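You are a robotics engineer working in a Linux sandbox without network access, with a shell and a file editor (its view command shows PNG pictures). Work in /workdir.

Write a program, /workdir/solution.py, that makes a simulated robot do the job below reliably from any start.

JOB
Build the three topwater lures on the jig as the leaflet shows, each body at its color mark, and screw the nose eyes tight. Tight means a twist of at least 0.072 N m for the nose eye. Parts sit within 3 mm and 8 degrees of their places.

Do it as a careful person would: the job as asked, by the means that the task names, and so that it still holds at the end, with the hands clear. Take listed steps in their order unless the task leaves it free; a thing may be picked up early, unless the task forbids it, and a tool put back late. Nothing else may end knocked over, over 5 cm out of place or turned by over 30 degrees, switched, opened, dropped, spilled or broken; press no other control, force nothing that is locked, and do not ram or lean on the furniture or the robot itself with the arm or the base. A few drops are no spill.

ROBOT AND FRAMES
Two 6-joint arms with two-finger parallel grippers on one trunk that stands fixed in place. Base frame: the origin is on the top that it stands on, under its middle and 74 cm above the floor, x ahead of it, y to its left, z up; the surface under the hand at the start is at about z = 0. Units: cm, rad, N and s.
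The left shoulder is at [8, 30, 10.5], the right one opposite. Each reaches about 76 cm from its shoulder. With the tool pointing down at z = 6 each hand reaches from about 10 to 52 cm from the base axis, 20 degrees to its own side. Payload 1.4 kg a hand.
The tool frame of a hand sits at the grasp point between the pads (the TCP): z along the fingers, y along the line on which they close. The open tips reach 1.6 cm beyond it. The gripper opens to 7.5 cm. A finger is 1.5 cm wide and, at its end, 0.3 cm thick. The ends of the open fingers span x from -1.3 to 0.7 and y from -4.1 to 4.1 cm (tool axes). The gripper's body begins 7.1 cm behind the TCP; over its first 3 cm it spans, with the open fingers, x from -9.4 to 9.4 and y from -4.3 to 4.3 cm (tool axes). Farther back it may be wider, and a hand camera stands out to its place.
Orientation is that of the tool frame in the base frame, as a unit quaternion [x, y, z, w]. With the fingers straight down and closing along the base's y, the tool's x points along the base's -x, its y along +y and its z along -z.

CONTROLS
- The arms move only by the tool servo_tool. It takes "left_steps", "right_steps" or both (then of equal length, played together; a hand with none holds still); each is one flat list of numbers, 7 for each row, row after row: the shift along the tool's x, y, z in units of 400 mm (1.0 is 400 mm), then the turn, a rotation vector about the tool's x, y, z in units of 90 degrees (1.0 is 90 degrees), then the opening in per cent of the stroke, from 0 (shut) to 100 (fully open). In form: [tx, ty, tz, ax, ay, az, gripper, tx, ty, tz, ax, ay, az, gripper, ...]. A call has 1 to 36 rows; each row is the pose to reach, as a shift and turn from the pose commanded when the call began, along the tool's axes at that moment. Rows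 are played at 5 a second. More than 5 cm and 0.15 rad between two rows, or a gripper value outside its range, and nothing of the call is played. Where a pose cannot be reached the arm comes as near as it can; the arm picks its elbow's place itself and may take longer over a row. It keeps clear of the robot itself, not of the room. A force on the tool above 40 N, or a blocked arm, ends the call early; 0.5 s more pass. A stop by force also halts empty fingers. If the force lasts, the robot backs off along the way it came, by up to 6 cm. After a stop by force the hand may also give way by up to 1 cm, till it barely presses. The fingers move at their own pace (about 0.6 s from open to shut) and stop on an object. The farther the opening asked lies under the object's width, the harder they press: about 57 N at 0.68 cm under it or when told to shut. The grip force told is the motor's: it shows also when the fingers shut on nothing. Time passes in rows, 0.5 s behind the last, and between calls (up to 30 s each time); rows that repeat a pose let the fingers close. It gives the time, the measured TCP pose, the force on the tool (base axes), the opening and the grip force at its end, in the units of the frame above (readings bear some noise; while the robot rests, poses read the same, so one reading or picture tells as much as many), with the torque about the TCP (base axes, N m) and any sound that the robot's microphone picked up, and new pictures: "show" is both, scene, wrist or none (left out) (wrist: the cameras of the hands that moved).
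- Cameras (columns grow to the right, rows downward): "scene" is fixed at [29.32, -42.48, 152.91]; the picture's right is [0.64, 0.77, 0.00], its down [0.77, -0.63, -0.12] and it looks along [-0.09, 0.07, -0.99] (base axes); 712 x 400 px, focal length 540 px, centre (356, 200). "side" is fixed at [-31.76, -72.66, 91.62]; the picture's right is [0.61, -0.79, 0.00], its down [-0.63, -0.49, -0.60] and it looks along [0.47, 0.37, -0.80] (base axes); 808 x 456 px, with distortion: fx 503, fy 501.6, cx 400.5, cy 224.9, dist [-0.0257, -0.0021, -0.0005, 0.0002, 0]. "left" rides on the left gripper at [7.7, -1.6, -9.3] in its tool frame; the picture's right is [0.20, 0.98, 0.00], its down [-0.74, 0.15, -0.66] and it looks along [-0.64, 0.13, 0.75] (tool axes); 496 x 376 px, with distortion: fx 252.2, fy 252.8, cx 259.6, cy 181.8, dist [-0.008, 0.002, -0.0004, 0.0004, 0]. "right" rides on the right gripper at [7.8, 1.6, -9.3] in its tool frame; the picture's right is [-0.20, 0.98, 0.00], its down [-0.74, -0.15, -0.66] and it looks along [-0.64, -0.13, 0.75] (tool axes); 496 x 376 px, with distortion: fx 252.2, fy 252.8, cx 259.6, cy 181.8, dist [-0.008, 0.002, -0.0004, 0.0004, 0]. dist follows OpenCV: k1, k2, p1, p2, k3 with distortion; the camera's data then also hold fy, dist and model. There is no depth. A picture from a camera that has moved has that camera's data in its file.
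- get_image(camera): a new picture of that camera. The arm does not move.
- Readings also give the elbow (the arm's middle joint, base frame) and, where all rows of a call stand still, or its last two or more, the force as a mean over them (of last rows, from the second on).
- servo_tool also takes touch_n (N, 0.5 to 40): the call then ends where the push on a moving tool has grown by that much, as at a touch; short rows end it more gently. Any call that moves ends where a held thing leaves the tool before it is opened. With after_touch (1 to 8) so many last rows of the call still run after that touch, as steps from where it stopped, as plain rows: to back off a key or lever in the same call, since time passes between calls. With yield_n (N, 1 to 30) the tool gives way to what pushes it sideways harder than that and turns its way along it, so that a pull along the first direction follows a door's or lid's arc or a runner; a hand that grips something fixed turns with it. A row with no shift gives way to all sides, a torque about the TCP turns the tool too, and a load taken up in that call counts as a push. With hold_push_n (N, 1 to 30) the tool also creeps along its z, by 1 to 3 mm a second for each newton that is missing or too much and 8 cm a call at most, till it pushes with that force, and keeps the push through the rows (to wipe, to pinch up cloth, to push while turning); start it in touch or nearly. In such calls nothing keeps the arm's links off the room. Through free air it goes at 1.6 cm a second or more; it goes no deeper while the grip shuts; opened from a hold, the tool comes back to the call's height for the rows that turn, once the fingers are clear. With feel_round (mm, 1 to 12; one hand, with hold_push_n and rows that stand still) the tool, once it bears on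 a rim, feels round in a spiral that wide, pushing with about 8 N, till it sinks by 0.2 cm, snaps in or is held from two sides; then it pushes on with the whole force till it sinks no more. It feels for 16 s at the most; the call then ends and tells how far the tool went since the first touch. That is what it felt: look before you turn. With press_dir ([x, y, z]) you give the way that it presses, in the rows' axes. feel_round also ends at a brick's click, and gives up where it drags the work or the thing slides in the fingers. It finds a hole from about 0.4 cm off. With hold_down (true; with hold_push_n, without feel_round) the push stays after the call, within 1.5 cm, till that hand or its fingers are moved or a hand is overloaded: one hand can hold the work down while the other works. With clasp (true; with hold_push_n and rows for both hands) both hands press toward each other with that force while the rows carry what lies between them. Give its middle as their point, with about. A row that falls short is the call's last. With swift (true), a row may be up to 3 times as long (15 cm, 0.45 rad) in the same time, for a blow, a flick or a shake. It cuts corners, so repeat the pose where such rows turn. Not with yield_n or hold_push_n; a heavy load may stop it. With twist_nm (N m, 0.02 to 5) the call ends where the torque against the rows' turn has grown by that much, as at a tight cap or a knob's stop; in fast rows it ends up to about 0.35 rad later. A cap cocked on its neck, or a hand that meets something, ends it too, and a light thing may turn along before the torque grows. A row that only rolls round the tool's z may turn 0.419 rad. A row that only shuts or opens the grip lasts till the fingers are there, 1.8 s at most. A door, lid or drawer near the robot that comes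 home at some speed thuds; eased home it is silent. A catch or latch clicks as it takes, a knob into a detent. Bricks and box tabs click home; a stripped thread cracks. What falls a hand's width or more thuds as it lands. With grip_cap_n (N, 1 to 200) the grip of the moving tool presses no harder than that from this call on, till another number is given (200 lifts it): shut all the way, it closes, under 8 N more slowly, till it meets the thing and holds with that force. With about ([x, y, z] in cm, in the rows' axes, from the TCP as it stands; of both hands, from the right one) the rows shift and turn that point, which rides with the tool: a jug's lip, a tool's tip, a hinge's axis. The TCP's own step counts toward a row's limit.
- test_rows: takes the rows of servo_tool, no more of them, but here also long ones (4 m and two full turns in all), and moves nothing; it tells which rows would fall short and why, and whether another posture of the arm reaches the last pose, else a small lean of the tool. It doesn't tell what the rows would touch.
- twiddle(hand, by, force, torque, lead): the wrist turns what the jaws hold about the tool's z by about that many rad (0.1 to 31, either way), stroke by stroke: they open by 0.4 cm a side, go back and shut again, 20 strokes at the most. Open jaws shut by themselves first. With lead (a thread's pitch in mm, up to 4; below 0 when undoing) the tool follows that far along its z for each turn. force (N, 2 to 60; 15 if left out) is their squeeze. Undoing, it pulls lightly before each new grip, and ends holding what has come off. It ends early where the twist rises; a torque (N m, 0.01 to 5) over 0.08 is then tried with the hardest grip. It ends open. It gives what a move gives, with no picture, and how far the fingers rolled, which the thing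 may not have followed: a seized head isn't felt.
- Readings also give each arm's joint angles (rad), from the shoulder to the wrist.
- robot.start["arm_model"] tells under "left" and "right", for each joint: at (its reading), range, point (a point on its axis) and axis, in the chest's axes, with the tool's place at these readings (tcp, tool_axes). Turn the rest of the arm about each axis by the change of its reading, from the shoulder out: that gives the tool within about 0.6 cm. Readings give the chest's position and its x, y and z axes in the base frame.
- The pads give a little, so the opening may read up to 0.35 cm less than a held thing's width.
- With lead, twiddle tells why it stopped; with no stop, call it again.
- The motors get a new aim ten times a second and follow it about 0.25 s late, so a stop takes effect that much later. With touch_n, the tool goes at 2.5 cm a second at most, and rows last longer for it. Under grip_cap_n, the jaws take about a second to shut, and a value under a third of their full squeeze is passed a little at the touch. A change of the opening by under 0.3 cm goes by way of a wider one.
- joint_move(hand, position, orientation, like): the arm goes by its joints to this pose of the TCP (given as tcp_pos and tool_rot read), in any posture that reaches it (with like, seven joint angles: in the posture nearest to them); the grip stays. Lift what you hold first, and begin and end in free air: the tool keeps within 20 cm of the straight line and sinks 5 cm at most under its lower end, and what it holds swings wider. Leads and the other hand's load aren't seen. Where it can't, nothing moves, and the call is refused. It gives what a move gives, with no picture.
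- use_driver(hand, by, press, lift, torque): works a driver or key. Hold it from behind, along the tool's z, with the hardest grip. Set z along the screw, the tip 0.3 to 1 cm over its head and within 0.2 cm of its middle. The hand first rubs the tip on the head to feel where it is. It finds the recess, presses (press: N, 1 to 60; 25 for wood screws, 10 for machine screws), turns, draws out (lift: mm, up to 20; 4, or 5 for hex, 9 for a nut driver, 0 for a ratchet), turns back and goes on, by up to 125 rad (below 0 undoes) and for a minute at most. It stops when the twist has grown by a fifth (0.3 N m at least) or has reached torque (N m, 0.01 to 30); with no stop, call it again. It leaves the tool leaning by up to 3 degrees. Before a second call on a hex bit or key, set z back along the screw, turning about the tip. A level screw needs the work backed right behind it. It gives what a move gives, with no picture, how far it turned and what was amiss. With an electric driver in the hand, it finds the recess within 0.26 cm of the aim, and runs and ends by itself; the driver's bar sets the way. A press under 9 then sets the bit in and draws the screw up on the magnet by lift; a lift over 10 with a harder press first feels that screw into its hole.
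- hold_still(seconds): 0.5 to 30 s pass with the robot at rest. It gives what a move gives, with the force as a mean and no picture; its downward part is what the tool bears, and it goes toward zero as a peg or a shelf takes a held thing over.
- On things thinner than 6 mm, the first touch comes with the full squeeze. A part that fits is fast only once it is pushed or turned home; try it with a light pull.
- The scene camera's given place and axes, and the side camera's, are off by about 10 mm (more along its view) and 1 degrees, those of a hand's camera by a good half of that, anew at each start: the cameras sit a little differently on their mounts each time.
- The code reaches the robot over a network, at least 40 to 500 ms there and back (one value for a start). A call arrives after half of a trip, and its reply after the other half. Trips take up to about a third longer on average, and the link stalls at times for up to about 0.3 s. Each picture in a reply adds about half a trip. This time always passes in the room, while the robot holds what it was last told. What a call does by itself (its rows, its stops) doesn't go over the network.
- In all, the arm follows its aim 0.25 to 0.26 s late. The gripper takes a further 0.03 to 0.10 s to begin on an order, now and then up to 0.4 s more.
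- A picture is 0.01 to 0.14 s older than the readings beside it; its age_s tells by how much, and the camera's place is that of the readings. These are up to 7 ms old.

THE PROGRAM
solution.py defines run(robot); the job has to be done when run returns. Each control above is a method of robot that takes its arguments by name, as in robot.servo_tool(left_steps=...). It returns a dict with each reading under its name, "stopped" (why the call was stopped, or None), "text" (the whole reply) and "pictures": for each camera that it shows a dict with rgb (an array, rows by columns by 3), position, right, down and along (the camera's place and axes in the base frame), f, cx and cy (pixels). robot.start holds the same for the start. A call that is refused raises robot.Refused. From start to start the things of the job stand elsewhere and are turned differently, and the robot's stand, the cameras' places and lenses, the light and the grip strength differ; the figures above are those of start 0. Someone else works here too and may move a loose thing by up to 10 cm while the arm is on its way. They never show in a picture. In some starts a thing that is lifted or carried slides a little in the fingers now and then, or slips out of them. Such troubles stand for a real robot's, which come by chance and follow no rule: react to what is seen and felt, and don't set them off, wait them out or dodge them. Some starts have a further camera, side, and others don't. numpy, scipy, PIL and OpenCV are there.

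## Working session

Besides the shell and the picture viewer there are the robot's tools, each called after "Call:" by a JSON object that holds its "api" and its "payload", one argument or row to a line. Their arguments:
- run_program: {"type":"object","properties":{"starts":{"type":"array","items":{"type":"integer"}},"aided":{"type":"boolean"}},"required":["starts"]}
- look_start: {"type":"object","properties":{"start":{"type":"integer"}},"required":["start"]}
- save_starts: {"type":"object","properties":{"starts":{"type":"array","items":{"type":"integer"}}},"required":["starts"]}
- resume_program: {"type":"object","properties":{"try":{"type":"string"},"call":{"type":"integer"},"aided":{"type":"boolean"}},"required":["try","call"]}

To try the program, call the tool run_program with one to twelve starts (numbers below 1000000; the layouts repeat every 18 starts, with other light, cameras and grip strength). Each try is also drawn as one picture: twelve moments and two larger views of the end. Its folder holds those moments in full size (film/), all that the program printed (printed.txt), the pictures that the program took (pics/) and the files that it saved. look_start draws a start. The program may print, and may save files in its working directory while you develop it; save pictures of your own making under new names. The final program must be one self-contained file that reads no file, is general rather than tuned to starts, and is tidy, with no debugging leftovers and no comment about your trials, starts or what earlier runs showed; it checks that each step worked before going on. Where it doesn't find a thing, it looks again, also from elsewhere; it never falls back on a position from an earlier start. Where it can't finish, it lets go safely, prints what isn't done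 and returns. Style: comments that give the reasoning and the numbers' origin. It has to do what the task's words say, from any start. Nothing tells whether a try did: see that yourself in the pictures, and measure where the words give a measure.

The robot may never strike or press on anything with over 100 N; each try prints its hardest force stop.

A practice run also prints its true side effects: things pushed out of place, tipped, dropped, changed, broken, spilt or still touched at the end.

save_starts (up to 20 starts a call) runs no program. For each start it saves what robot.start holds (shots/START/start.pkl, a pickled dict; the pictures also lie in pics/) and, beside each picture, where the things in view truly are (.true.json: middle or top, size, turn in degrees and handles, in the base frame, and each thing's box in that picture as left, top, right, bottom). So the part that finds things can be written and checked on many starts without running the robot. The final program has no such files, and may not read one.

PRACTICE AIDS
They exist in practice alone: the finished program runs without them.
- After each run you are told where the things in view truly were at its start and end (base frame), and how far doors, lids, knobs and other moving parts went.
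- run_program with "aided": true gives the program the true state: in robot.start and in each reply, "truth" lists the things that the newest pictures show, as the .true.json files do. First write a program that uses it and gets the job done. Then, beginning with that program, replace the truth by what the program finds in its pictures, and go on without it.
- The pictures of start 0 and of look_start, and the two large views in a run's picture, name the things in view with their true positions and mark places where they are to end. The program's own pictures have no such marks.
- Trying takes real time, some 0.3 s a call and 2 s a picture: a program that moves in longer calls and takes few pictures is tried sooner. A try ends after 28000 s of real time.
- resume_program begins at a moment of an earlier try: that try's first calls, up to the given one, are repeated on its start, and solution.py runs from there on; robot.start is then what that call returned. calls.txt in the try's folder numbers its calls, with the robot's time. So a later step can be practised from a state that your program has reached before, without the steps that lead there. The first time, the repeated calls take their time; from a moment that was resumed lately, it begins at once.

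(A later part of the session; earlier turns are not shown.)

```bash
cd /workdir; cat src/70_job*
```

```text
# ---------------------------------------------------------------- the job

JIG_TOP = BLOCKS["jig"][2]
TIP = JIG_TOP + SHAFT_LENGTH

# The leaflet's steps 2 to 8: kind of part, its colour if it matters, and the mark that it goes to.
MARKS = ("green", "orange", "white")
STEPS = ([("shaft", None, m) for m in MARKS] + [("propeller", None, m) for m in MARKS] +
         [("bead", None, m) for m in MARKS] + [("body", m, m) for m in MARKS] + [("propeller", None, "orange")] +
         [("head", c, m) for c, m in zip(("yellow", "black", "red"), MARKS)] + [("eye", None, m) for m in MARKS])

AHEAD = deg(2)          # tightening turns a lure clockwise by about this much
EYE_SEAT = 0.4          # a nose eye slides this far over the tip before its thread begins
THREAD = deg(1440)      # from there it takes four turns
SWING = deg(105)        # the wrist rolls 118 degrees either way
TIGHT = 0.12            # N m over the wrist's friction: the 0.072 asked for, and room for the reading's noise of 0.02


class Style:
    """How a kind of part is held.

    height: of the TCP over the part's foot. width: what the fingers read when they hold it. sides: the
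    hand's yaws to the part, in degrees. lift: how far it is drawn straight up off its pin. travel: the
    heights over the goal that the hand must be able to take.
    """

    def __init__(self, part):
        self.height, self.width, self.opening = dict(
            shaft=(6.2, 0.2, 2.4), propeller=(1.05, 1.02, 2.6), bead=(1.05, 1.25, 2.8),
            body=(part.height - 1.3, 2.35, 4.2), head=(1.85, 2.4, 4.2), eye=(1.65, 1.17, 2.8))[part.kind]
        self.pitches, self.sides = (10, 15, 20, 25, 30, 35, 40, 45, 50), np.arange(0, 180, 10)
        self.lift, self.travel = 3.5, (1.5, -2.5)
        if part.kind == "shaft":
            self.lift, self.travel = 8.0, (0, 8.0)
        if part.kind == "propeller":    # by the hub, with the blades along the pads
            self.sides = (0,)
        if part.kind == "head":         # it has eight faces, and the pads would roll it off a corner
            self.sides = (22.5, 67.5, 112.5, 157.5)
        if part.kind == "eye":          # nearly upright for screwing, with the ring along the pads
            self.pitches, self.sides, self.lift, self.travel = (0, 3, 6, 10), (0, 10, 20, 160, 170), 2.0, (0.4, -1)

    def fits(self, width):
        """Whether the fingers have shut on the right thing; an empty pedestal reads 0.84."""
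        return abs(width - self.width) < max(0.09, 0.11 * self.width)

    def empty(self, width):
        return width < 0.45 * self.width


class Search:
    """Chooses where to poke next: a belief about the unseen offset of a hole, thinned by each miss.

    spread: how far the offset may be off. window: how near a poke must come to get in.
    """

    def __init__(self, spread, window):
        self.window = np.array(window)
        axes = [np.arange(-8, 9) * s / 2 for s in spread]
        self.grid = np.stack(np.meshgrid(*axes, indexing="ij"), -1)
        self.belief = (1 + ((self.grid / spread) ** 2).sum(-1) / 3) ** -3.0     # with long tails
        self.blur = 1.4 * self.window / spread

    def best(self):
        chance = gaussian_filter(self.belief, self.blur, mode="constant")
        return self.grid[np.unravel_index(chance.argmax(), chance.shape)]

    def missed(self, at):
        self.belief *= 1 - 0.9 * np.exp(-(((self.grid - at) / self.window) ** 4).sum(-1))


class Job:
    def __init__(self, robot):
        self.robot = robot
        self.parts = stock()
        self.arm = Arm(robot)
        self.survey, self.chain = self.arm.survey, self.arm.chain
        self.sight, self.plan = Sight(self.arm, self.parts), Planner(self.arm, self.parts)
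        self.stacks = {mark: [] for mark in SLOTS}      # what is on the jig, from below
        self.above = {}         # where the fixed camera shows each block
        self.bias = None        # by how much that is off, once the hand camera has told
        self.turn = 0.0         # of the held part about its axis, at which it is to be put on
        self.screwed = 0.0      # how far the present nose eye has been turned

    # ---- finding the blocks

    def guess(self, name, picture):
        """Places a block roughly by the fixed camera, whose told pose puts the table some cm off."""
        others = [place for other, place in self.above.items() if other != name]
        last = self.above.get(name) if self.used(name) else None

        def allowed(x, y, yaw):
            free = np.all([np.isfinite(x)] + [np.hypot(x - p[0], y - p[1]) > 12 for p in others], 0)
            if last is None:
                return free
            # A board with few parts left looks alike from all sides; it is only ever pushed a little way.
            return free & (np.hypot(x - last[0], y - last[1]) < 15) & (abs(wrap(yaw - last[2])) < 0.8)

        self.above[name] = find_from_above(picture, name, self.parts, allowed)
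        self.expect(name)

    def used(self, name):
        return any(part.board == name != part.host for part in self.parts)

    def expect(self, name):
        if self.bias is None:
            self.survey.reset(name, self.above[name], [1.7, 1.7, 0.04])
        else:
            self.survey.reset(name, self.above[name] + self.bias, [1.0, 1.0, 0.04])

    def view(self, name, aside=0.0):
        """Looks at a whole block with the hand camera, from 7 cm short of it. Tells whether it is there."""
        self.expect(name)
        r, bearing = self.chain.polar(self.survey.block(name)[:3, 3])
        self.plan.travel(self.plan.at(np.clip(r - 7, 16, 45), bearing, self.plan.cruise(), bearing + aside), look=True)
        if not self.sight.block(name):
            return False
        if self.bias is None:
            self.bias = (self.survey.x[Survey.BLOCK[name]] - self.above[name]) * [1, 1, 0]
        return True

    def parks(self, name):
        """Bearings at which the arm can wait off a block, the farthest first: over the others, or straight ahead.

        They are kept within 1.2 rad, short of the mast on the one side and of what stands behind the arm on the other.
        """
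        bearings = {other: self.chain.polar(self.survey.block(other)[:3, 3])[1] for other in BLOCKS}
        own = bearings.pop(name)
        return sorted(np.clip([*bearings.values(), 0.0], -1.2, 1.2), key=lambda park: -abs(park - own))

    def locate(self, name):
        """Finds a block anew: the arm swings out of the fixed camera's way, to one side and then to another."""
        for park, aside in zip(self.parks(name), (0.0, 0.4, -0.4)):
            self.plan.travel(self.plan.at(20, park, self.plan.cruise(), park))
            self.guess(name, Picture(self.robot.get_image(camera="scene")["pictures"]["scene"]))
            if self.view(name, aside):
                return
        raise Stuck(f"the {NAMES[name]} is not found")

    def survey_table(self):
        arm, picture = self.arm, Picture(self.robot.start["pictures"]["scene"])
        for name in ("tall", "small", "jig"):       # the easiest to tell first
            self.guess(name, picture)
        r, bearing = self.chain.polar(arm.pose[:3, 3])
        calibrated = self.sight.calibrate()
        arm.jump(self.plan.at(r - 3, bearing, 17, bearing))
        for swing in (-0.4, 0.4, -0.8):             # other backgrounds for the fingers, if need be
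            if not calibrated:
                self.plan.travel(self.plan.at(24, bearing + swing, 17, bearing + swing), look=True)
                calibrated = self.sight.calibrate()
        if not calibrated:
            raise Stuck("the hand camera does not make out the fingers")
        self.locate("jig")                          # the arm at rest covered most of it
        for name in ("small", "tall"):
            if not self.view(name):
                self.locate(name)

    def see(self, name):
        """Fits a block in the newest picture; the boards are loose and may have slid a little."""
        if not (self.sight.block(name, 0.02) or self.sight.block(name, 0.5)):
            raise Moved(name)

    def inspect(self, part):
        """Looks for a part in its place from high above, if need be from three sides."""
        r, bearing = self.chain.polar(self.plan.world(part)[:3, 3])
        for aside in (0.0, 0.5, -0.5):
            self.plan.travel(self.plan.at(max(r - 5, 15), bearing, self.plan.cruise(), bearing + aside), look=True)
            self.see(part.host)
            if self.sight.standing(part):
                return
        raise Missing(f"a {part.kind} is not where it should be on the {NAMES[part.host]}")

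    # ---- taking a part

    def take(self, part, mark, style):
        arm, board = self.arm, part.board
        grip, self.turn = self.plan.grasp(part, self.site(mark, JIG_TOP if part.kind == "shaft" else TIP), style)

        def tool(z):
            return shift(z=z) @ self.plan.world(part) @ grip

        # The open fingers pass down beside a shaft; other parts are looked at from just above.
        hover = 1.0 if part.kind == "shaft" else min(part.height - style.height + 2.3, style.lift)

        def approach():
            high = self.plan.lifted(tool(hover), tool(hover + (8 if part.kind == "shaft" else 4))[2, 3])
            self.plan.travel(high, opening=style.opening, look=True)
            self.see(board)
            arm.go(tool(hover), settle=True, look=True)
            self.see(board)

        approach()
        if not self.sight.standing(part):
            self.inspect(part)
            approach()
        arm.creep(tool(0.3), step=0.8)
        arm.creep(tool(0))
        arm.fine(tool(0), (0, 0, 0), 0.1)
        arm.fine(tool(0), (0, 0, 0), 0.17, 5)       # friction scatters each try; a gross miss is not let pass
        arm.grip(0, grip_cap_n=25, look=True)       # firm, yet a wrong move makes the part slide instead of bend
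        if not style.fits(arm.width):
            raise Stuck(f"the fingers shut to {arm.width} cm, not on the {part.kind}")
        self.sight.block(board, 0.12)               # an off-centre grip drags the board along
        LOG("grip error", (inv(tool(0)) @ arm.pose)[:3, 3])  # DEV
        if abs(arm.pose[2, 3] - tool(0)[2, 3]) > (0.2 if part.kind == "eye" else 0.4):
            raise Stuck(f"the {part.kind} is gripped too high or too low")
        part.place, part.host = inv(arm.pose) @ self.plan.world(part), "hand"
        part.place[:3, 3] -= part.place[1, 3] * np.eye(3)[1]        # the pads centre it
        HELD(self, part, "gripped")  # DEV
        arm.creep(shift(z=2.0) @ arm.pose, step=0.6)

    def check_held(self, part, style):
        if style.empty(self.arm.width):
            raise Stuck(f"the {part.kind} has left the fingers")
        if part.kind != "body":     # it widens upward and so cannot slide down; its stripes would mislead the fit
            self.sight.held(part)

    # ---- putting it on

    def site(self, mark, z):
        return self.survey.block("jig") @ shift(*SLOTS[mark], z)

    def seat(self, mark):
        """Height at which the next part comes to rest on a mark's stack."""
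        return JIG_TOP + sum(part.shape.height for part in self.stacks[mark])

    def tool(self, part, mark, z, offset=(0, 0), more=0.0):
        """Tool pose that has the held part upright with its foot at height z over a mark's slot."""
        return self.site(mark, z) @ shift(*offset) @ spin(self.turn + more) @ inv(part.place)

    def foot(self, part, mark):
        """Where the held part's foot is, from the slot of a mark."""
        return (inv(self.site(mark, 0)) @ self.arm.pose @ part.place)[:3, 3]

    def leave(self, part, mark, z, turn, style):
        part.host, part.place = "jig", shift(*SLOTS[mark], z) @ spin(turn)
        self.arm.grip(style.opening, look=True)

    def insert(self, part, mark, style):
        """Stands a shaft in its slot, which takes the tail eye only within about 0.6 mm and 6 degrees."""
        arm = self.arm

        def tool(z, off=(0, 0, 0)):
            return self.tool(part, mark, JIG_TOP + z, off[:2], off[2])

        self.plan.travel(tool(5), look=True)
        self.see("jig")
        self.check_held(part, style)
        HELD(self, part, "carried")  # DEV
        arm.go(tool(TAIL + 0.7), settle=True, look=True)
        self.see("jig")
        # Sliding or twisting it on the jig would roll the thin rod in the fingers, so it is only poked straight down.
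        search = Search([0.07, 0.07, deg(4)], [0.09, 0.055, deg(5.5)])
        for attempt in range(24):
            off = search.best()
            if attempt % 4 == 0:
                self.check_held(part, style)
            arm.creep(tool(TAIL + 0.25, off))
            arm.fine(tool(TAIL + 0.2, off), part.place[:3, 3], 0.06)
            arm.creep(tool(TAIL - 0.4, off), look=attempt % 4 == 3)
            foot = self.foot(part, mark)
            LOG("poke", off, foot)  # DEV
            if foot[2] < JIG_TOP + TAIL - 0.25:
                arm.creep(tool(-0.3, off), look=True)
                self.check_held(part, style)
                LOG("home", self.foot(part, mark))  # DEV
                HELD(self, part, "low")  # DEV
                if self.foot(part, mark)[2] < JIG_TOP + 0.5:
                    return self.leave(part, mark, JIG_TOP, self.turn, style)
            search.missed(np.r_[foot[:2], off[2]])
        raise Stuck("the shaft does not enter its slot")

    def find_tip(self, part, mark, depth):
        """Lets the held part down over the shaft's tip till its foot is depth below it. Returns the offset used.

        The bores are countersunk and the shaft tilts toward them, so about 1.5 mm off still gets in.
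        """
        arm, search = self.arm, Search([0.11, 0.11], [0.11, 0.11])
        for _ in range(10):
            off = search.best()
            arm.creep(self.tool(part, mark, TIP + 0.55, off))
            arm.creep(self.tool(part, mark, TIP + 0.3, off))
            arm.fine(self.tool(part, mark, TIP + 0.3, off), part.place[:3, 3], 0.07, 4)
            feet = []
            for z in TIP - np.arange(0.05, depth + 0.35, 0.26):
                arm.creep(self.tool(part, mark, z, off))
                feet.append(self.foot(part, mark))
                LOG("  down", round(z, 2), off, feet[-1], TRUE(part, self))  # DEV
                if DEV.get("pull") and part.kind == "eye": continue  # DEV
                if feet[-1][2] < TIP - depth:
                    return off
                if feet[-1][2] > z + 0.33:      # it bears on the tip; more push would tip it in the pads
                    break
            if part.kind == "eye" and self.caught(part, mark, off):
                return off
            search.missed(feet[0][:2])          # after the first touch the shaft leans along
        raise Stuck(f"the {part.kind} does not go onto the shaft")

    def caught(self, part, mark, off):
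        """Tells by a pull whether a nose eye that seemed to stop short is on its thread all the same.

        On its thread it is only 0.2 cm lower than on the tip's rim, and it may have slid as much in the pads.
        A caught eye lifts the lure; the pull is shorter than the tail eye, which so stays in its slot.
        """
        bottom, pull = self.foot(part, mark)[2], 0.6 * TAIL
        self.arm.creep(self.tool(part, mark, bottom + pull, off), look=True)
        LOG("pulled", self.foot(part, mark)[2] - bottom)  # DEV
        if not self.sight.raised(self.stacks[mark][-1], pull / 2):
            return False
        part.place = part.place @ shift(z=TIP - EYE_SEAT - bottom)
        self.arm.creep(self.tool(part, mark, TIP - EYE_SEAT, off))
        return True

    def thread(self, part, mark, style):
        """Puts a part on a shaft."""
        arm = self.arm
        self.plan.travel(self.tool(part, mark, TIP + style.travel[0]), settle=part.kind != "eye", look=True)
        self.see("jig")
        self.check_held(part, style)
        HELD(self, part, "carried")  # DEV
        if part.kind == "eye":
            return self.start_thread(part, mark, style)
        off = self.find_tip(part, mark, 0.6)

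        def tool(z, more):
            return self.tool(part, mark, z, (0, 0), more)

        # Blades and painted eyes are turned as the leaflet's top view shows them, once the shaft guides the part.
        obstacles = self.plan.obstacles(skip=self.stacks[mark])
        more, low = 0.0, TIP - 2.0
        if part.kind in ("propeller", "head"):
            for option in sorted(wrap(AHEAD - self.turn, np.pi) + np.array([-np.pi, 0, np.pi]), key=abs):
                if all(self.plan.margin(tool(low - 1, option * f), style.opening, obstacles) > 0.3 for f in (0.5, 1)):
                    more = option
                    break
        # It is led down till the fingertips near the stack or the tip the gripper's body, and slides the rest.
        lowest = max(self.seat(mark) + max(0.1, FINGERTIP + 0.25 - style.height), TIP - 6.0 - style.height)
        for z in np.linspace(low, lowest, 12):
            if self.plan.margin(tool(z, more), style.opening, obstacles) < 0.6:
                break
            low = z
        LOG("turn", np.degrees([self.turn, more]), low, self.seat(mark))  # DEV
        middle = max(low, TIP - 3.0)
        arm.creep(tool(middle, 0), step=0.7)
        if more:
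            arm.trace([tool(middle, a) for a in np.linspace(0, more, int(abs(more) / 0.1) + 2)])
        arm.creep(tool(low, more), step=1.0)
        arm.fine(tool(low, more), part.place[:3, 3], 0.12, 2)       # a tilted shaft would flick it on springing back
        if self.foot(part, mark)[2] > low + 0.6:
            raise Stuck(f"the {part.kind} binds on the shaft")
        self.leave(part, mark, self.seat(mark), self.turn + more, style)

    # ---- screwing

    def tilt(self, mark, lean):
        """Motion that tilts a lure about its foot toward the robot; its slot allows some 5 degrees."""
        foot = self.site(mark, JIG_TOP)[:3, 3]
        bearing = self.chain.polar(foot)[1]
        return pose(rotm(lean * np.array([np.sin(bearing), -np.cos(bearing), 0])), foot) @ shift(*-foot)

    def wrench(self, mark, style):
        """The hand's pose on a nose eye by its yaw, with the lean that it needs to reach there, and its middle yaw."""
        top = self.site(mark, TIP - EYE_SEAT + style.height)[:3, 3]
        middle = self.chain.polar(top)[1]
        for lean in deg(np.arange(0, 5.1, 0.5)):
            if min(self.plan.reachable(self.tilt(mark, lean) @ pointing_down(top, middle + a, 0))
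                   for a in np.linspace(-SWING, SWING, 5)) > 0.015:
                break
        return lambda yaw: self.tilt(mark, lean) @ pointing_down(top, yaw, 0), lean, middle

    def start_thread(self, part, mark, style):
        """Sets a nose eye on the tip and turns it clockwise under some 3 N, so that the thread takes."""
        arm = self.arm
        off = self.find_tip(part, mark, EYE_SEAT - 0.12)
        _, lean, middle = self.wrench(mark, style)
        sweep = np.pi / 2 + wrap(heading(arm.pose) + np.pi - middle)
        arm.trace([self.tilt(mark, f * lean) @ self.tool(part, mark, TIP - EYE_SEAT - 0.3, off, -f * sweep)
                   for f in np.linspace(0, 1, int(sweep / 0.12) + 2)])
        LOG("started", np.degrees([sweep, lean]), self.foot(part, mark), arm.twist)  # DEV
        self.screwed = sweep
        self.leave(part, mark, TIP - EYE_SEAT, self.turn - sweep, style)

    def tighten(self, part, mark, style):
        """Turns a nose eye in half turns, so that each new grip finds its ring along the pads, till it is tight."""
        arm = self.arm
        hand, _, middle = self.wrench(mark, style)

        def roll(a, b, still=0):
            yaws = np.r_[np.linspace(a, b, int(abs(b - a) / 0.25) + 2)[1:], [b] * still]
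            arm.trace([hand(yaw) for yaw in yaws], swift=True)

        if norm(arm.pose[:3, 3] - hand(middle)[:3, 3]) > 1.5:
            self.plan.travel(hand(middle), opening=3.6)
        yaw = middle + wrap(heading(arm.pose) + np.pi - middle)
        free, extra, tight = [0.06], [0.0], False      # the twist while it runs freely, and what exceeds that
        while not tight:
            if self.screwed > THREAD + deg(400):
                raise Stuck("the nose eye turns without getting tight")
            arm.grip(3.6)
            start = middle + SWING - (middle + SWING - heading(self.plan.world(part))) % np.pi
            roll(yaw, start, 1)
            arm.grip(0, grip_cap_n=200)
            if style.empty(arm.width):
                raise Missing("a nose eye has come off its shaft")
            yaw, end = start, max(start - np.pi, middle - SWING)
            while yaw > end + 0.01 and not tight:
                # The twist is read at rest. Near the thread's end that is done every 6 degrees, since the
                # eye slips in the pads at about 0.2 N m and its ring would wedge in them 45 degrees later.
                step = min(yaw - end, deg(6) if extra[-1] > TIGHT else max(deg(6), THREAD - deg(35) - self.screwed))
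                roll(yaw, yaw - step, 2)
                yaw, self.screwed, part.place = yaw - step, self.screwed + step, part.place @ spin(-step)
                extra.append(arm.twist - np.median(free))
                tight = np.mean(extra[-2:]) > TIGHT and min(extra[-2:]) > 0.6 * TIGHT
                LOG("stroke", round(np.degrees(self.screwed)), arm.width, arm.twist, (arm.aim - arm.q)[5].round(3), (inv(self.site(mark, 0)) @ arm.pose)[:3, 3])  # DEV
                if step > deg(45):
                    free.append(arm.twist)
        # The lure has been twisted to the end of its slot's play; 8 degrees unwind the wrist and set it straight.
        roll(yaw, yaw + deg(8))
        LOG("back", arm.twist)  # DEV
        arm.grip(3.6, look=True)
        if self.screwed < THREAD - deg(200):
            raise Stuck("the nose eye jams before the end of its thread")
        print(f"The nose eye at the {mark} mark is tight: {np.mean(extra[-2:]):.2f} N m "
              f"after {self.screwed / (2 * np.pi):.1f} turns.")

    # ---- the steps

    def choose(self, kind, colour, mark):
        """The nearest free part. Far propellers take a pitched hand, so they go to the marks that have room for it."""
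        def distance(T):
            return self.chain.polar(T[:3, 3])[0]

        free = [p for p in self.parts if p.kind == kind and p.host == p.board and colour in (None, p.tint)]
        roomy = distance(self.site(mark, 0)) > min(distance(self.site(m, 0)) for m in MARKS)
        return (max if kind == "propeller" and roomy else min)(free, key=lambda p: distance(self.plan.world(p)))

    def recover(self, part, mark, style, trouble):
        """Brings the hand and what is known up to date after a mishap, so that the step can be tried again."""
        LOG("RECOVER", repr(trouble))  # DEV
        if part.host == "hand" and style.empty(self.arm.width):
            # It may have slid down the shaft or back onto its pin; the next look there tells.
            if norm(self.foot(part, mark)[:2]) < 1:
                part.host, part.place = "jig", shift(*SLOTS[mark], self.seat(mark)) @ spin(self.turn)
            else:
                part.host, part.place = part.board, part.home
        if part.host != "hand":
            self.arm.grip(style.opening, look=True)
        if isinstance(trouble, Moved):
            self.locate(trouble.args[0])

    def step(self, kind, colour, mark):
        part = self.choose(kind, colour, mark)
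        style, trouble, self.screwed = Style(part), None, 0.0
        self.arm.aim_known = False      # the rounding of some twenty calls' rows has added up in the aim
        for _ in range(6):
            try:
                if trouble:
                    self.recover(part, mark, style, trouble)
                if part.host == part.board:
                    self.take(part, mark, style)
                if part.host == "hand":
                    (self.insert if kind == "shaft" else self.thread)(part, mark, style)
                if kind == "eye":
                    self.tighten(part, mark, style)
                else:
                    self.sight.block("jig")
                    if not self.sight.standing(part):
                        self.inspect(part)
                self.stacks[mark].append(part)
                return
            except Missing:
                raise
            except Stuck as mishap:
                trouble = mishap
        raise trouble

    def review(self):
        """Checks that each lure still stands in its slot, by its head."""
        for stack in self.stacks.values():
            self.inspect(stack[-2])

    def let_go(self):
        """Sets a part that is still held back on its pin, and takes the hand out of the way."""
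        for part in self.parts:
            if part.host == "hand":
                def tool(z):
                    return shift(z=z) @ self.survey.block(part.board) @ part.home @ inv(part.place)

                self.plan.travel(tool(Style(part).lift), settle=True, look=True)
                self.sight.block(part.board, 0.1)
                self.arm.creep(tool(0.1))
                part.host, part.place = part.board, part.home
        self.arm.grip(4.2)
        park = self.parks("jig")[0]
        self.plan.travel(self.plan.at(20, park, 22, park))


def run(robot):
    job, todo = Job(robot), list(STEPS)
    try:
        job.survey_table()
        while todo:
            LOG("STEP", todo[0], DEV["t"])  # DEV
            job.step(*todo[0])
            del todo[0]
        job.review()
        print("The three lures are built.")
    except Exception as trouble:        # whatever went wrong, the hand is not to stay on the work
        LOG("GAVE UP", trouble, __import__("traceback").format_exc()[-900:])  # DEV
        left = ", ".join(f"{kind} at the {mark} mark" for kind, _, mark in todo)
        print(f"Stopped: {trouble}. Not done: {left or 'the last check'}.")
    for _ in range(2):      # after a stop the arm has backed off, so a second go may pass
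        try:
            return job.let_go()
        except Stuck as trouble:
            LOG("NO RETREAT", trouble)  # DEV
            print(f"The hand could not be taken clear: {trouble}.")
```

```bash
cd /workdir; cat src/10_geom.py src/20_models.py
```

```text
"""Builds the three topwater lures on the jig with the right arm.

The fixed camera gives the rough places of the jig and the two parts boards. The hand camera, calibrated
on the fingers, then fits their edges before each pick and each placing; a Kalman filter turns these fits
into the blocks' places and the arm's own errors, to about a millimetre. Shafts and bores are found from
there by light pokes, and each nose eye is turned till the wrist reads that it is tight.
"""
from collections import namedtuple

import cv2
import numpy as np
from numpy.linalg import inv, norm
from scipy.ndimage import gaussian_filter, gaussian_filter1d
from scipy.spatial import ConvexHull
from scipy.spatial.transform import Rotation

# ---------------------------------------------------------------- geometry (cm, rad; poses are 4x4)

UP = np.array([0.0, 0.0, 1.0])
deg = np.radians


def unit(v):
    v = np.asarray(v, float)
    return v / norm(v)


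def rotm(v):
    """Rotation matrix of a rotation vector."""
    return cv2.Rodrigues(np.array(v, float))[0]


def rotv(R):
    """Rotation vector of a rotation matrix."""
    return Rotation.from_matrix(R[:3, :3]).as_rotvec()


def pose(R=np.eye(3), p=(0, 0, 0)):
    T = np.eye(4)
    T[:3, :3], T[:3, 3] = R, p
    return T


def shift(x=0.0, y=0.0, z=0.0):
    return pose(p=(x, y, z))


def spin(angle):
    return pose(rotm([0, 0, angle]))


def motion(d):
    """Pose of a six-vector: shift, then rotation vector."""
    return pose(rotm(d[3:]), d[:3])


def six(T):
    return np.r_[T[:3, 3], rotv(T)]


def apply(T, points):
    return np.asarray(points, float) @ T[:3, :3].T + T[:3, 3]


def heading(T):
    return np.arctan2(T[1, 0], T[0, 0])


def wrap(angle, period=2 * np.pi):
    return (angle + period / 2) % period - period / 2


def between(A, B, t):
    return pose(A[:3, :3] @ rotm(t * rotv(A[:3, :3].T @ B[:3, :3])), (1 - t) * A[:3, 3] + t * B[:3, 3])


def pointing_down(p, yaw, pitch):
    """Tool at p with its camera behind it, facing along yaw, the fingers pitched forward."""
    return pose(rotm([0, 0, yaw]) @ rotm([0, -pitch, 0]) @ np.diag([-1.0, 1.0, -1.0]), p)


def slopes(f, n, step=1e-5):
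    """Value and Jacobian of f at the zero vector of length n."""
    f0 = f(np.zeros(n))
    return f0, np.array([(f(e * step) - f0) / step for e in np.eye(n)]).T


# ---------------------------------------------------------------- the things and the hand
# Sizes were measured in calibrated pictures. They describe shapes only: where the jig and the two
# boards stand is found anew in every run.

# Direction in RGB in which a material differs from what usually lies beside it.
TINT = dict(wood=unit([1, 0.2, -1.2]), orange=unit([1, -0.8, -0.7]), green=unit([-1, 2, -1]),
            white=unit([-0.3, 0, 1]), light=unit([1, 1, 1]), black=unit([-1, -1, -1]), red=unit([1, -2, 0]),
            yellow=unit([0.5, 0.8, -2]), brass=unit([0.5, 0, -2]), any=np.zeros(3))


class Shape:
    """A convex turned shape: radii at heights above its foot."""

    def __init__(self, radii, heights):
        self.profile = np.c_[radii, heights].astype(float)
        self.height = self.profile[-1, 1]
        turn = np.arange(12) * np.pi / 6
        self.planes = planes([[r * np.cos(a), r * np.sin(a), z] for r, z in self.profile for a in turn])

    def radius(self, z):
        return np.interp(z, self.profile[:, 1], self.profile[:, 0])

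    def outline(self, eye, n):
        """2n edge samples (point, direction, outward) of the silhouette as seen from eye."""
        pr = np.r_[[[0, self.profile[0, 1]]], self.profile, [[0, self.height]]]
        dr, dz = np.diff(pr, axis=0).T
        # Each conical band turns away from the eye at this angle from the direction to the eye.
        lean = dz * pr[:-1, 0] + dr * (eye[2] - pr[:-1, 1])
        edge = np.arccos(np.clip(lean / np.maximum(dz * np.hypot(*eye[:2]), 1e-9), -1, 1))
        ring = np.repeat(np.arange(1, len(edge)), 2)
        angle = np.repeat(edge, 2)[1:-1]
        rz = pr[ring]
        length = np.hypot(norm(np.diff(rz, axis=0), axis=1) * (np.sin(angle[1:]) > 1e-6), np.diff(angle) * rz[1:, 0])
        run = np.r_[0, np.cumsum(length)]
        at = (np.arange(n) + 0.5) / n * run[-1]
        k = np.searchsorted(run, at) - 1
        halves = []
        for side in (1, -1):
            ends = []
            for f in ((at - run[k]) / length[k] + e for e in (0, 1e-4)):
                r, z = (rz[k] + f[:, None] * (rz[k + 1] - rz[k])).T
                a = np.arctan2(eye[1], eye[0]) + side * (angle[k] + f * (angle[k + 1] - angle[k]))
                ends.append(np.c_[r * np.cos(a), r * np.sin(a), z])
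            along = ends[1] - ends[0]
            halves.append(np.stack([ends[0], along / norm(along, axis=1)[:, None],
                                    ends[0] - UP * pr[1:-1, 1].mean()], 1))
        return np.concatenate(halves)


def planes(points):
    return np.unique(ConvexHull(points).equations.round(6), axis=0)


LONG_BODY = Shape([0.50, 0.87, 1.13, 1.26, 1.34], np.linspace(0, 4.8, 5))
SHORT_BODY = Shape([0.58, 0.81, 1.04, 1.21, 1.335], np.linspace(0, 3.8, 5))
HEAD = Shape([1.32, 1.21, 1.035, 0.79, 0.53], np.linspace(0, 3.0, 5))
BEAD = Shape([0.43, 0.64, 0.7, 0.64, 0.43], np.linspace(0, 1.1, 5))
HUB = Shape([0.55, 0.55], [0, 1.0])
BARREL = Shape([0.62, 0.62, 0.35], [0, 0.9, 1.3])
COLLAR = Shape([0.72, 0.72, 0.42], [0, 0.84, 1.42])
PEDESTAL = Shape([0.43, 0.43], [0, 0.8])
SHAFT_LENGTH = 12.0     # foot of the collar to the tip
TAIL = 1.4              # the tail eye reaches this far below the collar
ROD = 0.15              # radius of the shaft's rod
EYE_HEIGHT = 2.6

# Half length, half width and height of the jig and of the two boards.
BLOCKS = dict(jig=(12.5, 3.2, 2.2), tall=(10.0, 9.5, 1.9), small=(10.0, 9.5, 1.9))
NAMES = dict(jig="jig", tall="board of shafts, bodies and heads", small="board of small parts")
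SLOTS = dict(white=(-8.5, 0.6), orange=(0.0, 0.6), green=(8.5, 0.6))


class Part:
    """A part stands on a block (host) or is in the hand; place is the pose of its foot in that frame."""

    def __init__(self, kind, shape, tint, host, x, y, z):
        self.kind, self.shape, self.tint, self.host = kind, shape, tint, host
        self.place = shift(x, y, z)
        self.board, self.home = host, self.place
        self.height = dict(shaft=SHAFT_LENGTH, eye=EYE_HEIGHT).get(kind, shape.height)


def stock():
    """All parts as they are laid out on the boards."""
    row = (-6.5, 0.0, 6.5)
    parts = [Part("shaft", COLLAR, "brass", "tall", x, 6.5, 1.9) for x in row]
    parts += [Part("body", shape, tint, "tall", x, 0, 1.9)
              for x, shape, tint in zip(row, (LONG_BODY, LONG_BODY, SHORT_BODY), ("green", "white", "orange"))]
    parts += [Part("head", HEAD, tint, "tall", x, -6.5, 1.9) for x, tint in zip(row, ("black", "yellow", "red"))]
    parts += [Part("propeller", HUB, None, "small", x, y, 2.7) for x in (0.2, 7.0) for y in (0.5, 6.8)]
    parts += [Part("bead", BEAD, "red", "small", x, -6.5, 2.7) for x in row]
    parts += [Part("eye", BARREL, "brass", "small", -6.8, y, 2.7) for y in (-1.8, 2.5, 6.8)]
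    return parts


PEDESTALS = [part.place for part in stock() if part.host == "small"]

# The hand camera's nominal pose in the tool frame, from the data of its pictures.
CAMERA = pose(Rotation.from_matrix(np.array([[-0.2026, 0.9793, -0.001], [-0.739, -0.153, -0.656],
                                             [-0.6427, -0.1324, 0.7546]]).T).as_matrix(), [7.75, 1.6, -9.34])
FINGERTIP = 1.6         # beyond the TCP


def segment(a, b, n, outward, span=(0.08, 0.92)):
    """n edge samples (point, direction, outward) of a straight edge."""
    a, b = np.array(a, float), np.array(b, float)
    t = np.linspace(*span, n)[:, None]
    return np.stack([a + t * (b - a), np.tile(b - a, (n, 1)), np.tile(outward, (n, 1))], 1)


def finger_edges(width, camera_y):
    """Outline of both fingers in the tool frame; corners are given from the pad's plane outward."""
    tip, tip_out, tip_far = [0.53, 0, 1.522], [0.576, 0.269, 1.586], [-0.683, -0.037, 1.421]
    knee, root_out = [0.585, 0.754, -1.186], [0.59, 2.468, -5.299]
    root_far, root_near = [-5.304, 0.236, -3.756], [0.749, 0.251, -5.902]
    both = []
    for side in (-1, 1):
        e = [segment(tip_out, knee, 10, [0, 1, 0], (0.12, 0.88)), segment(knee, root_out, 16, [0, 1, 0], (0.08, 0.8)),
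             segment(tip, tip_out, 3, [0, 0, 1], (0.35, 0.65))]
        if side < 0 or width / 2 > camera_y + 0.3:      # the camera looks onto this finger's pad
            e += [segment(tip, tip_far, 3, [0, -1, 0], (0.3, 0.7)),
                  segment(tip_far, root_far, 22, [0, -1, 0], (0.05, 0.85))]
        elif width / 2 < camera_y - 0.3:
            e.append(segment(tip, root_near, 20, [0, -1, 0], (0.05, 0.8)))
        e = np.concatenate(e)
        e[:, 0, 1] += width / 2
        e[:, :, 1] *= side
        both.append(e)
    return np.concatenate(both)


_KNEE = [[0.6, 0.76, -1.2], [0.6, 0.05, -1.2], [-3, 0.1, -1.2], [-3, 0.76, -1.2]]
FINGER = [planes([[0.6, 0, 1.6], [0.6, 0.28, 1.6], [-0.7, 0, 1.5], [-0.7, 0.28, 1.5]] + _KNEE),
          planes(_KNEE + [[0.6, 2.5, -5.3], [0.75, 0.2, -5.9], [-5.4, 0.2, -3.8], [-5.4, 2.5, -5.3],
                          [0.75, 3.2, -7.1], [0.75, 0.2, -7.1], [-7, 0.2, -7.1], [-7, 3.2, -7.1]])]
RAIL = planes([[x, y, z] for x in (-8, 0.7) for y in (-7, 7) for z in (-12, -6.6)])
BODY = planes([[x, y, z] for x in (-9.4, 9.4) for y in (-4.3, 4.3) for z in (-16, -7.1)])


def finger_hulls(width):
    hulls = []
    for side in (-1, 1):
        for hull in FINGER:
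            hull = hull.copy()
            hull[:, 3] -= hull[:, 1] * width / 2
            hull[:, 1] *= side
            hulls.append(hull)
    return hulls


def hidden(eye, points, hull, margin):
    """Which points lie behind or in a convex hull, grown by margin, as seen from eye."""
    start = hull[:, :3] @ eye + hull[:, 3] - margin
    rate = (points - eye) @ hull[:, :3].T
    t = -start / np.where(np.abs(rate) < 1e-9, 1e-9, rate)
    return np.where(rate < 0, t, 0).max(1) < np.where(rate >= 0, t, 1).min(1).clip(None, 1)


def rectangle(x, y, hx, hy, z, nx, ny, span):
    return np.concatenate([segment([x - hx, y + s * hy, z], [x + hx, y + s * hy, z], nx, [0, s, 0], span)
                           for s in (-1, 1)] +
                          [segment([x + s * hx, y - hy, z], [x + s * hx, y + hy, z], ny, [s, 0, 0], span)
                           for s in (-1, 1)])


def turned(edges, T):
    return np.stack([apply(T, edges[:, 0]), edges[:, 1] @ T[:3, :3].T, edges[:, 2] @ T[:3, :3].T], 1)


def blade_edges():
    """Outer half of a propeller's blade along +x: an eight-sided plate, twisted by 0.47 rad."""
    t = np.arange(-3, 4) * np.pi / 4
    corners = np.c_[1.41 + 0.87 * np.cos(t), 0.59 * np.sin(t)[:, None] * [np.cos(0.47), np.sin(0.47)] + [-0.02, 0.5]]
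    edges = np.concatenate([segment(a, b, 5, (a + b) / 2 - [1.41, 0, 0.5], (0.15, 0.85))
                            for a, b in zip(corners, corners[1:])])
    return edges[edges[:, 0, 0] > 1.2]


def part_edges(part, eye):
    """Edge samples of a single part in its frame."""
    if part.kind != "propeller":
        return part.shape.outline(eye, 24)
    edges = np.concatenate([turned(blade_edges(), spin(angle)) for angle in (0, np.pi)])
    return edges[~hidden(eye, edges[:, 0], HUB.planes, 0.1)]


def block_edges(name, eye, parts):
    """Edge samples and their tints of a block with its parts, less what the parts hide, in its frame."""
    half = BLOCKS[name]
    groups = []
    for axis in (0, 1):
        for side in (-1, 1):
            out, along = np.eye(3)[axis] * side, np.eye(3)[1 - axis] * half[1 - axis]
            near = eye @ out > half[axis]
            # The jig's foot is lost in its own shadow, so only its far rims count.
            if not (near and name == "jig"):
                middle = out * half[axis] + UP * (0 if near else half[2])
                groups.append((segment(middle - along, middle + along, 24, out, (0.03, 0.97)),
                               "black" if name == "jig" else "wood", None))
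    solids = [(p.shape, p.place, p.tint) for p in parts or () if p.host == name]
    if name == "jig":
        for colour, (x, y) in SLOTS.items():
            mark = rectangle(x, -2.0, 1.8, 0.8, half[2], 10, 6, (0.15, 0.85))
            groups.append((mark, "light" if colour == "white" else colour, None))
            groups.append((rectangle(x, y, 0.75, 0.2, half[2], 4, 0, (0.25, 0.75)), "black", None))
    if name == "small" and parts:
        solids += [(PEDESTAL, T @ shift(z=-0.8), "black") for T in PEDESTALS]
    for i, (shape, T, tint) in enumerate(solids):
        if tint:
            groups.append((turned(shape.outline(apply(inv(T), eye), 18 if shape.height > 2 else 8), T), tint, i))
    edges = np.concatenate([g[0] for g in groups])
    tints = np.concatenate([np.tile(TINT[g[1]], (len(g[0]), 1)) for g in groups])
    owner = np.concatenate([[g[2]] * len(g[0]) for g in groups])
    seen = np.ones(len(edges), bool)
    for i, (shape, T, _) in enumerate(solids):
        back = inv(T)
        seen &= ~hidden(apply(back, eye), apply(back, edges[:, 0]), shape.planes, 0.05) | (owner == i)
    return edges[seen], tints[seen]
```

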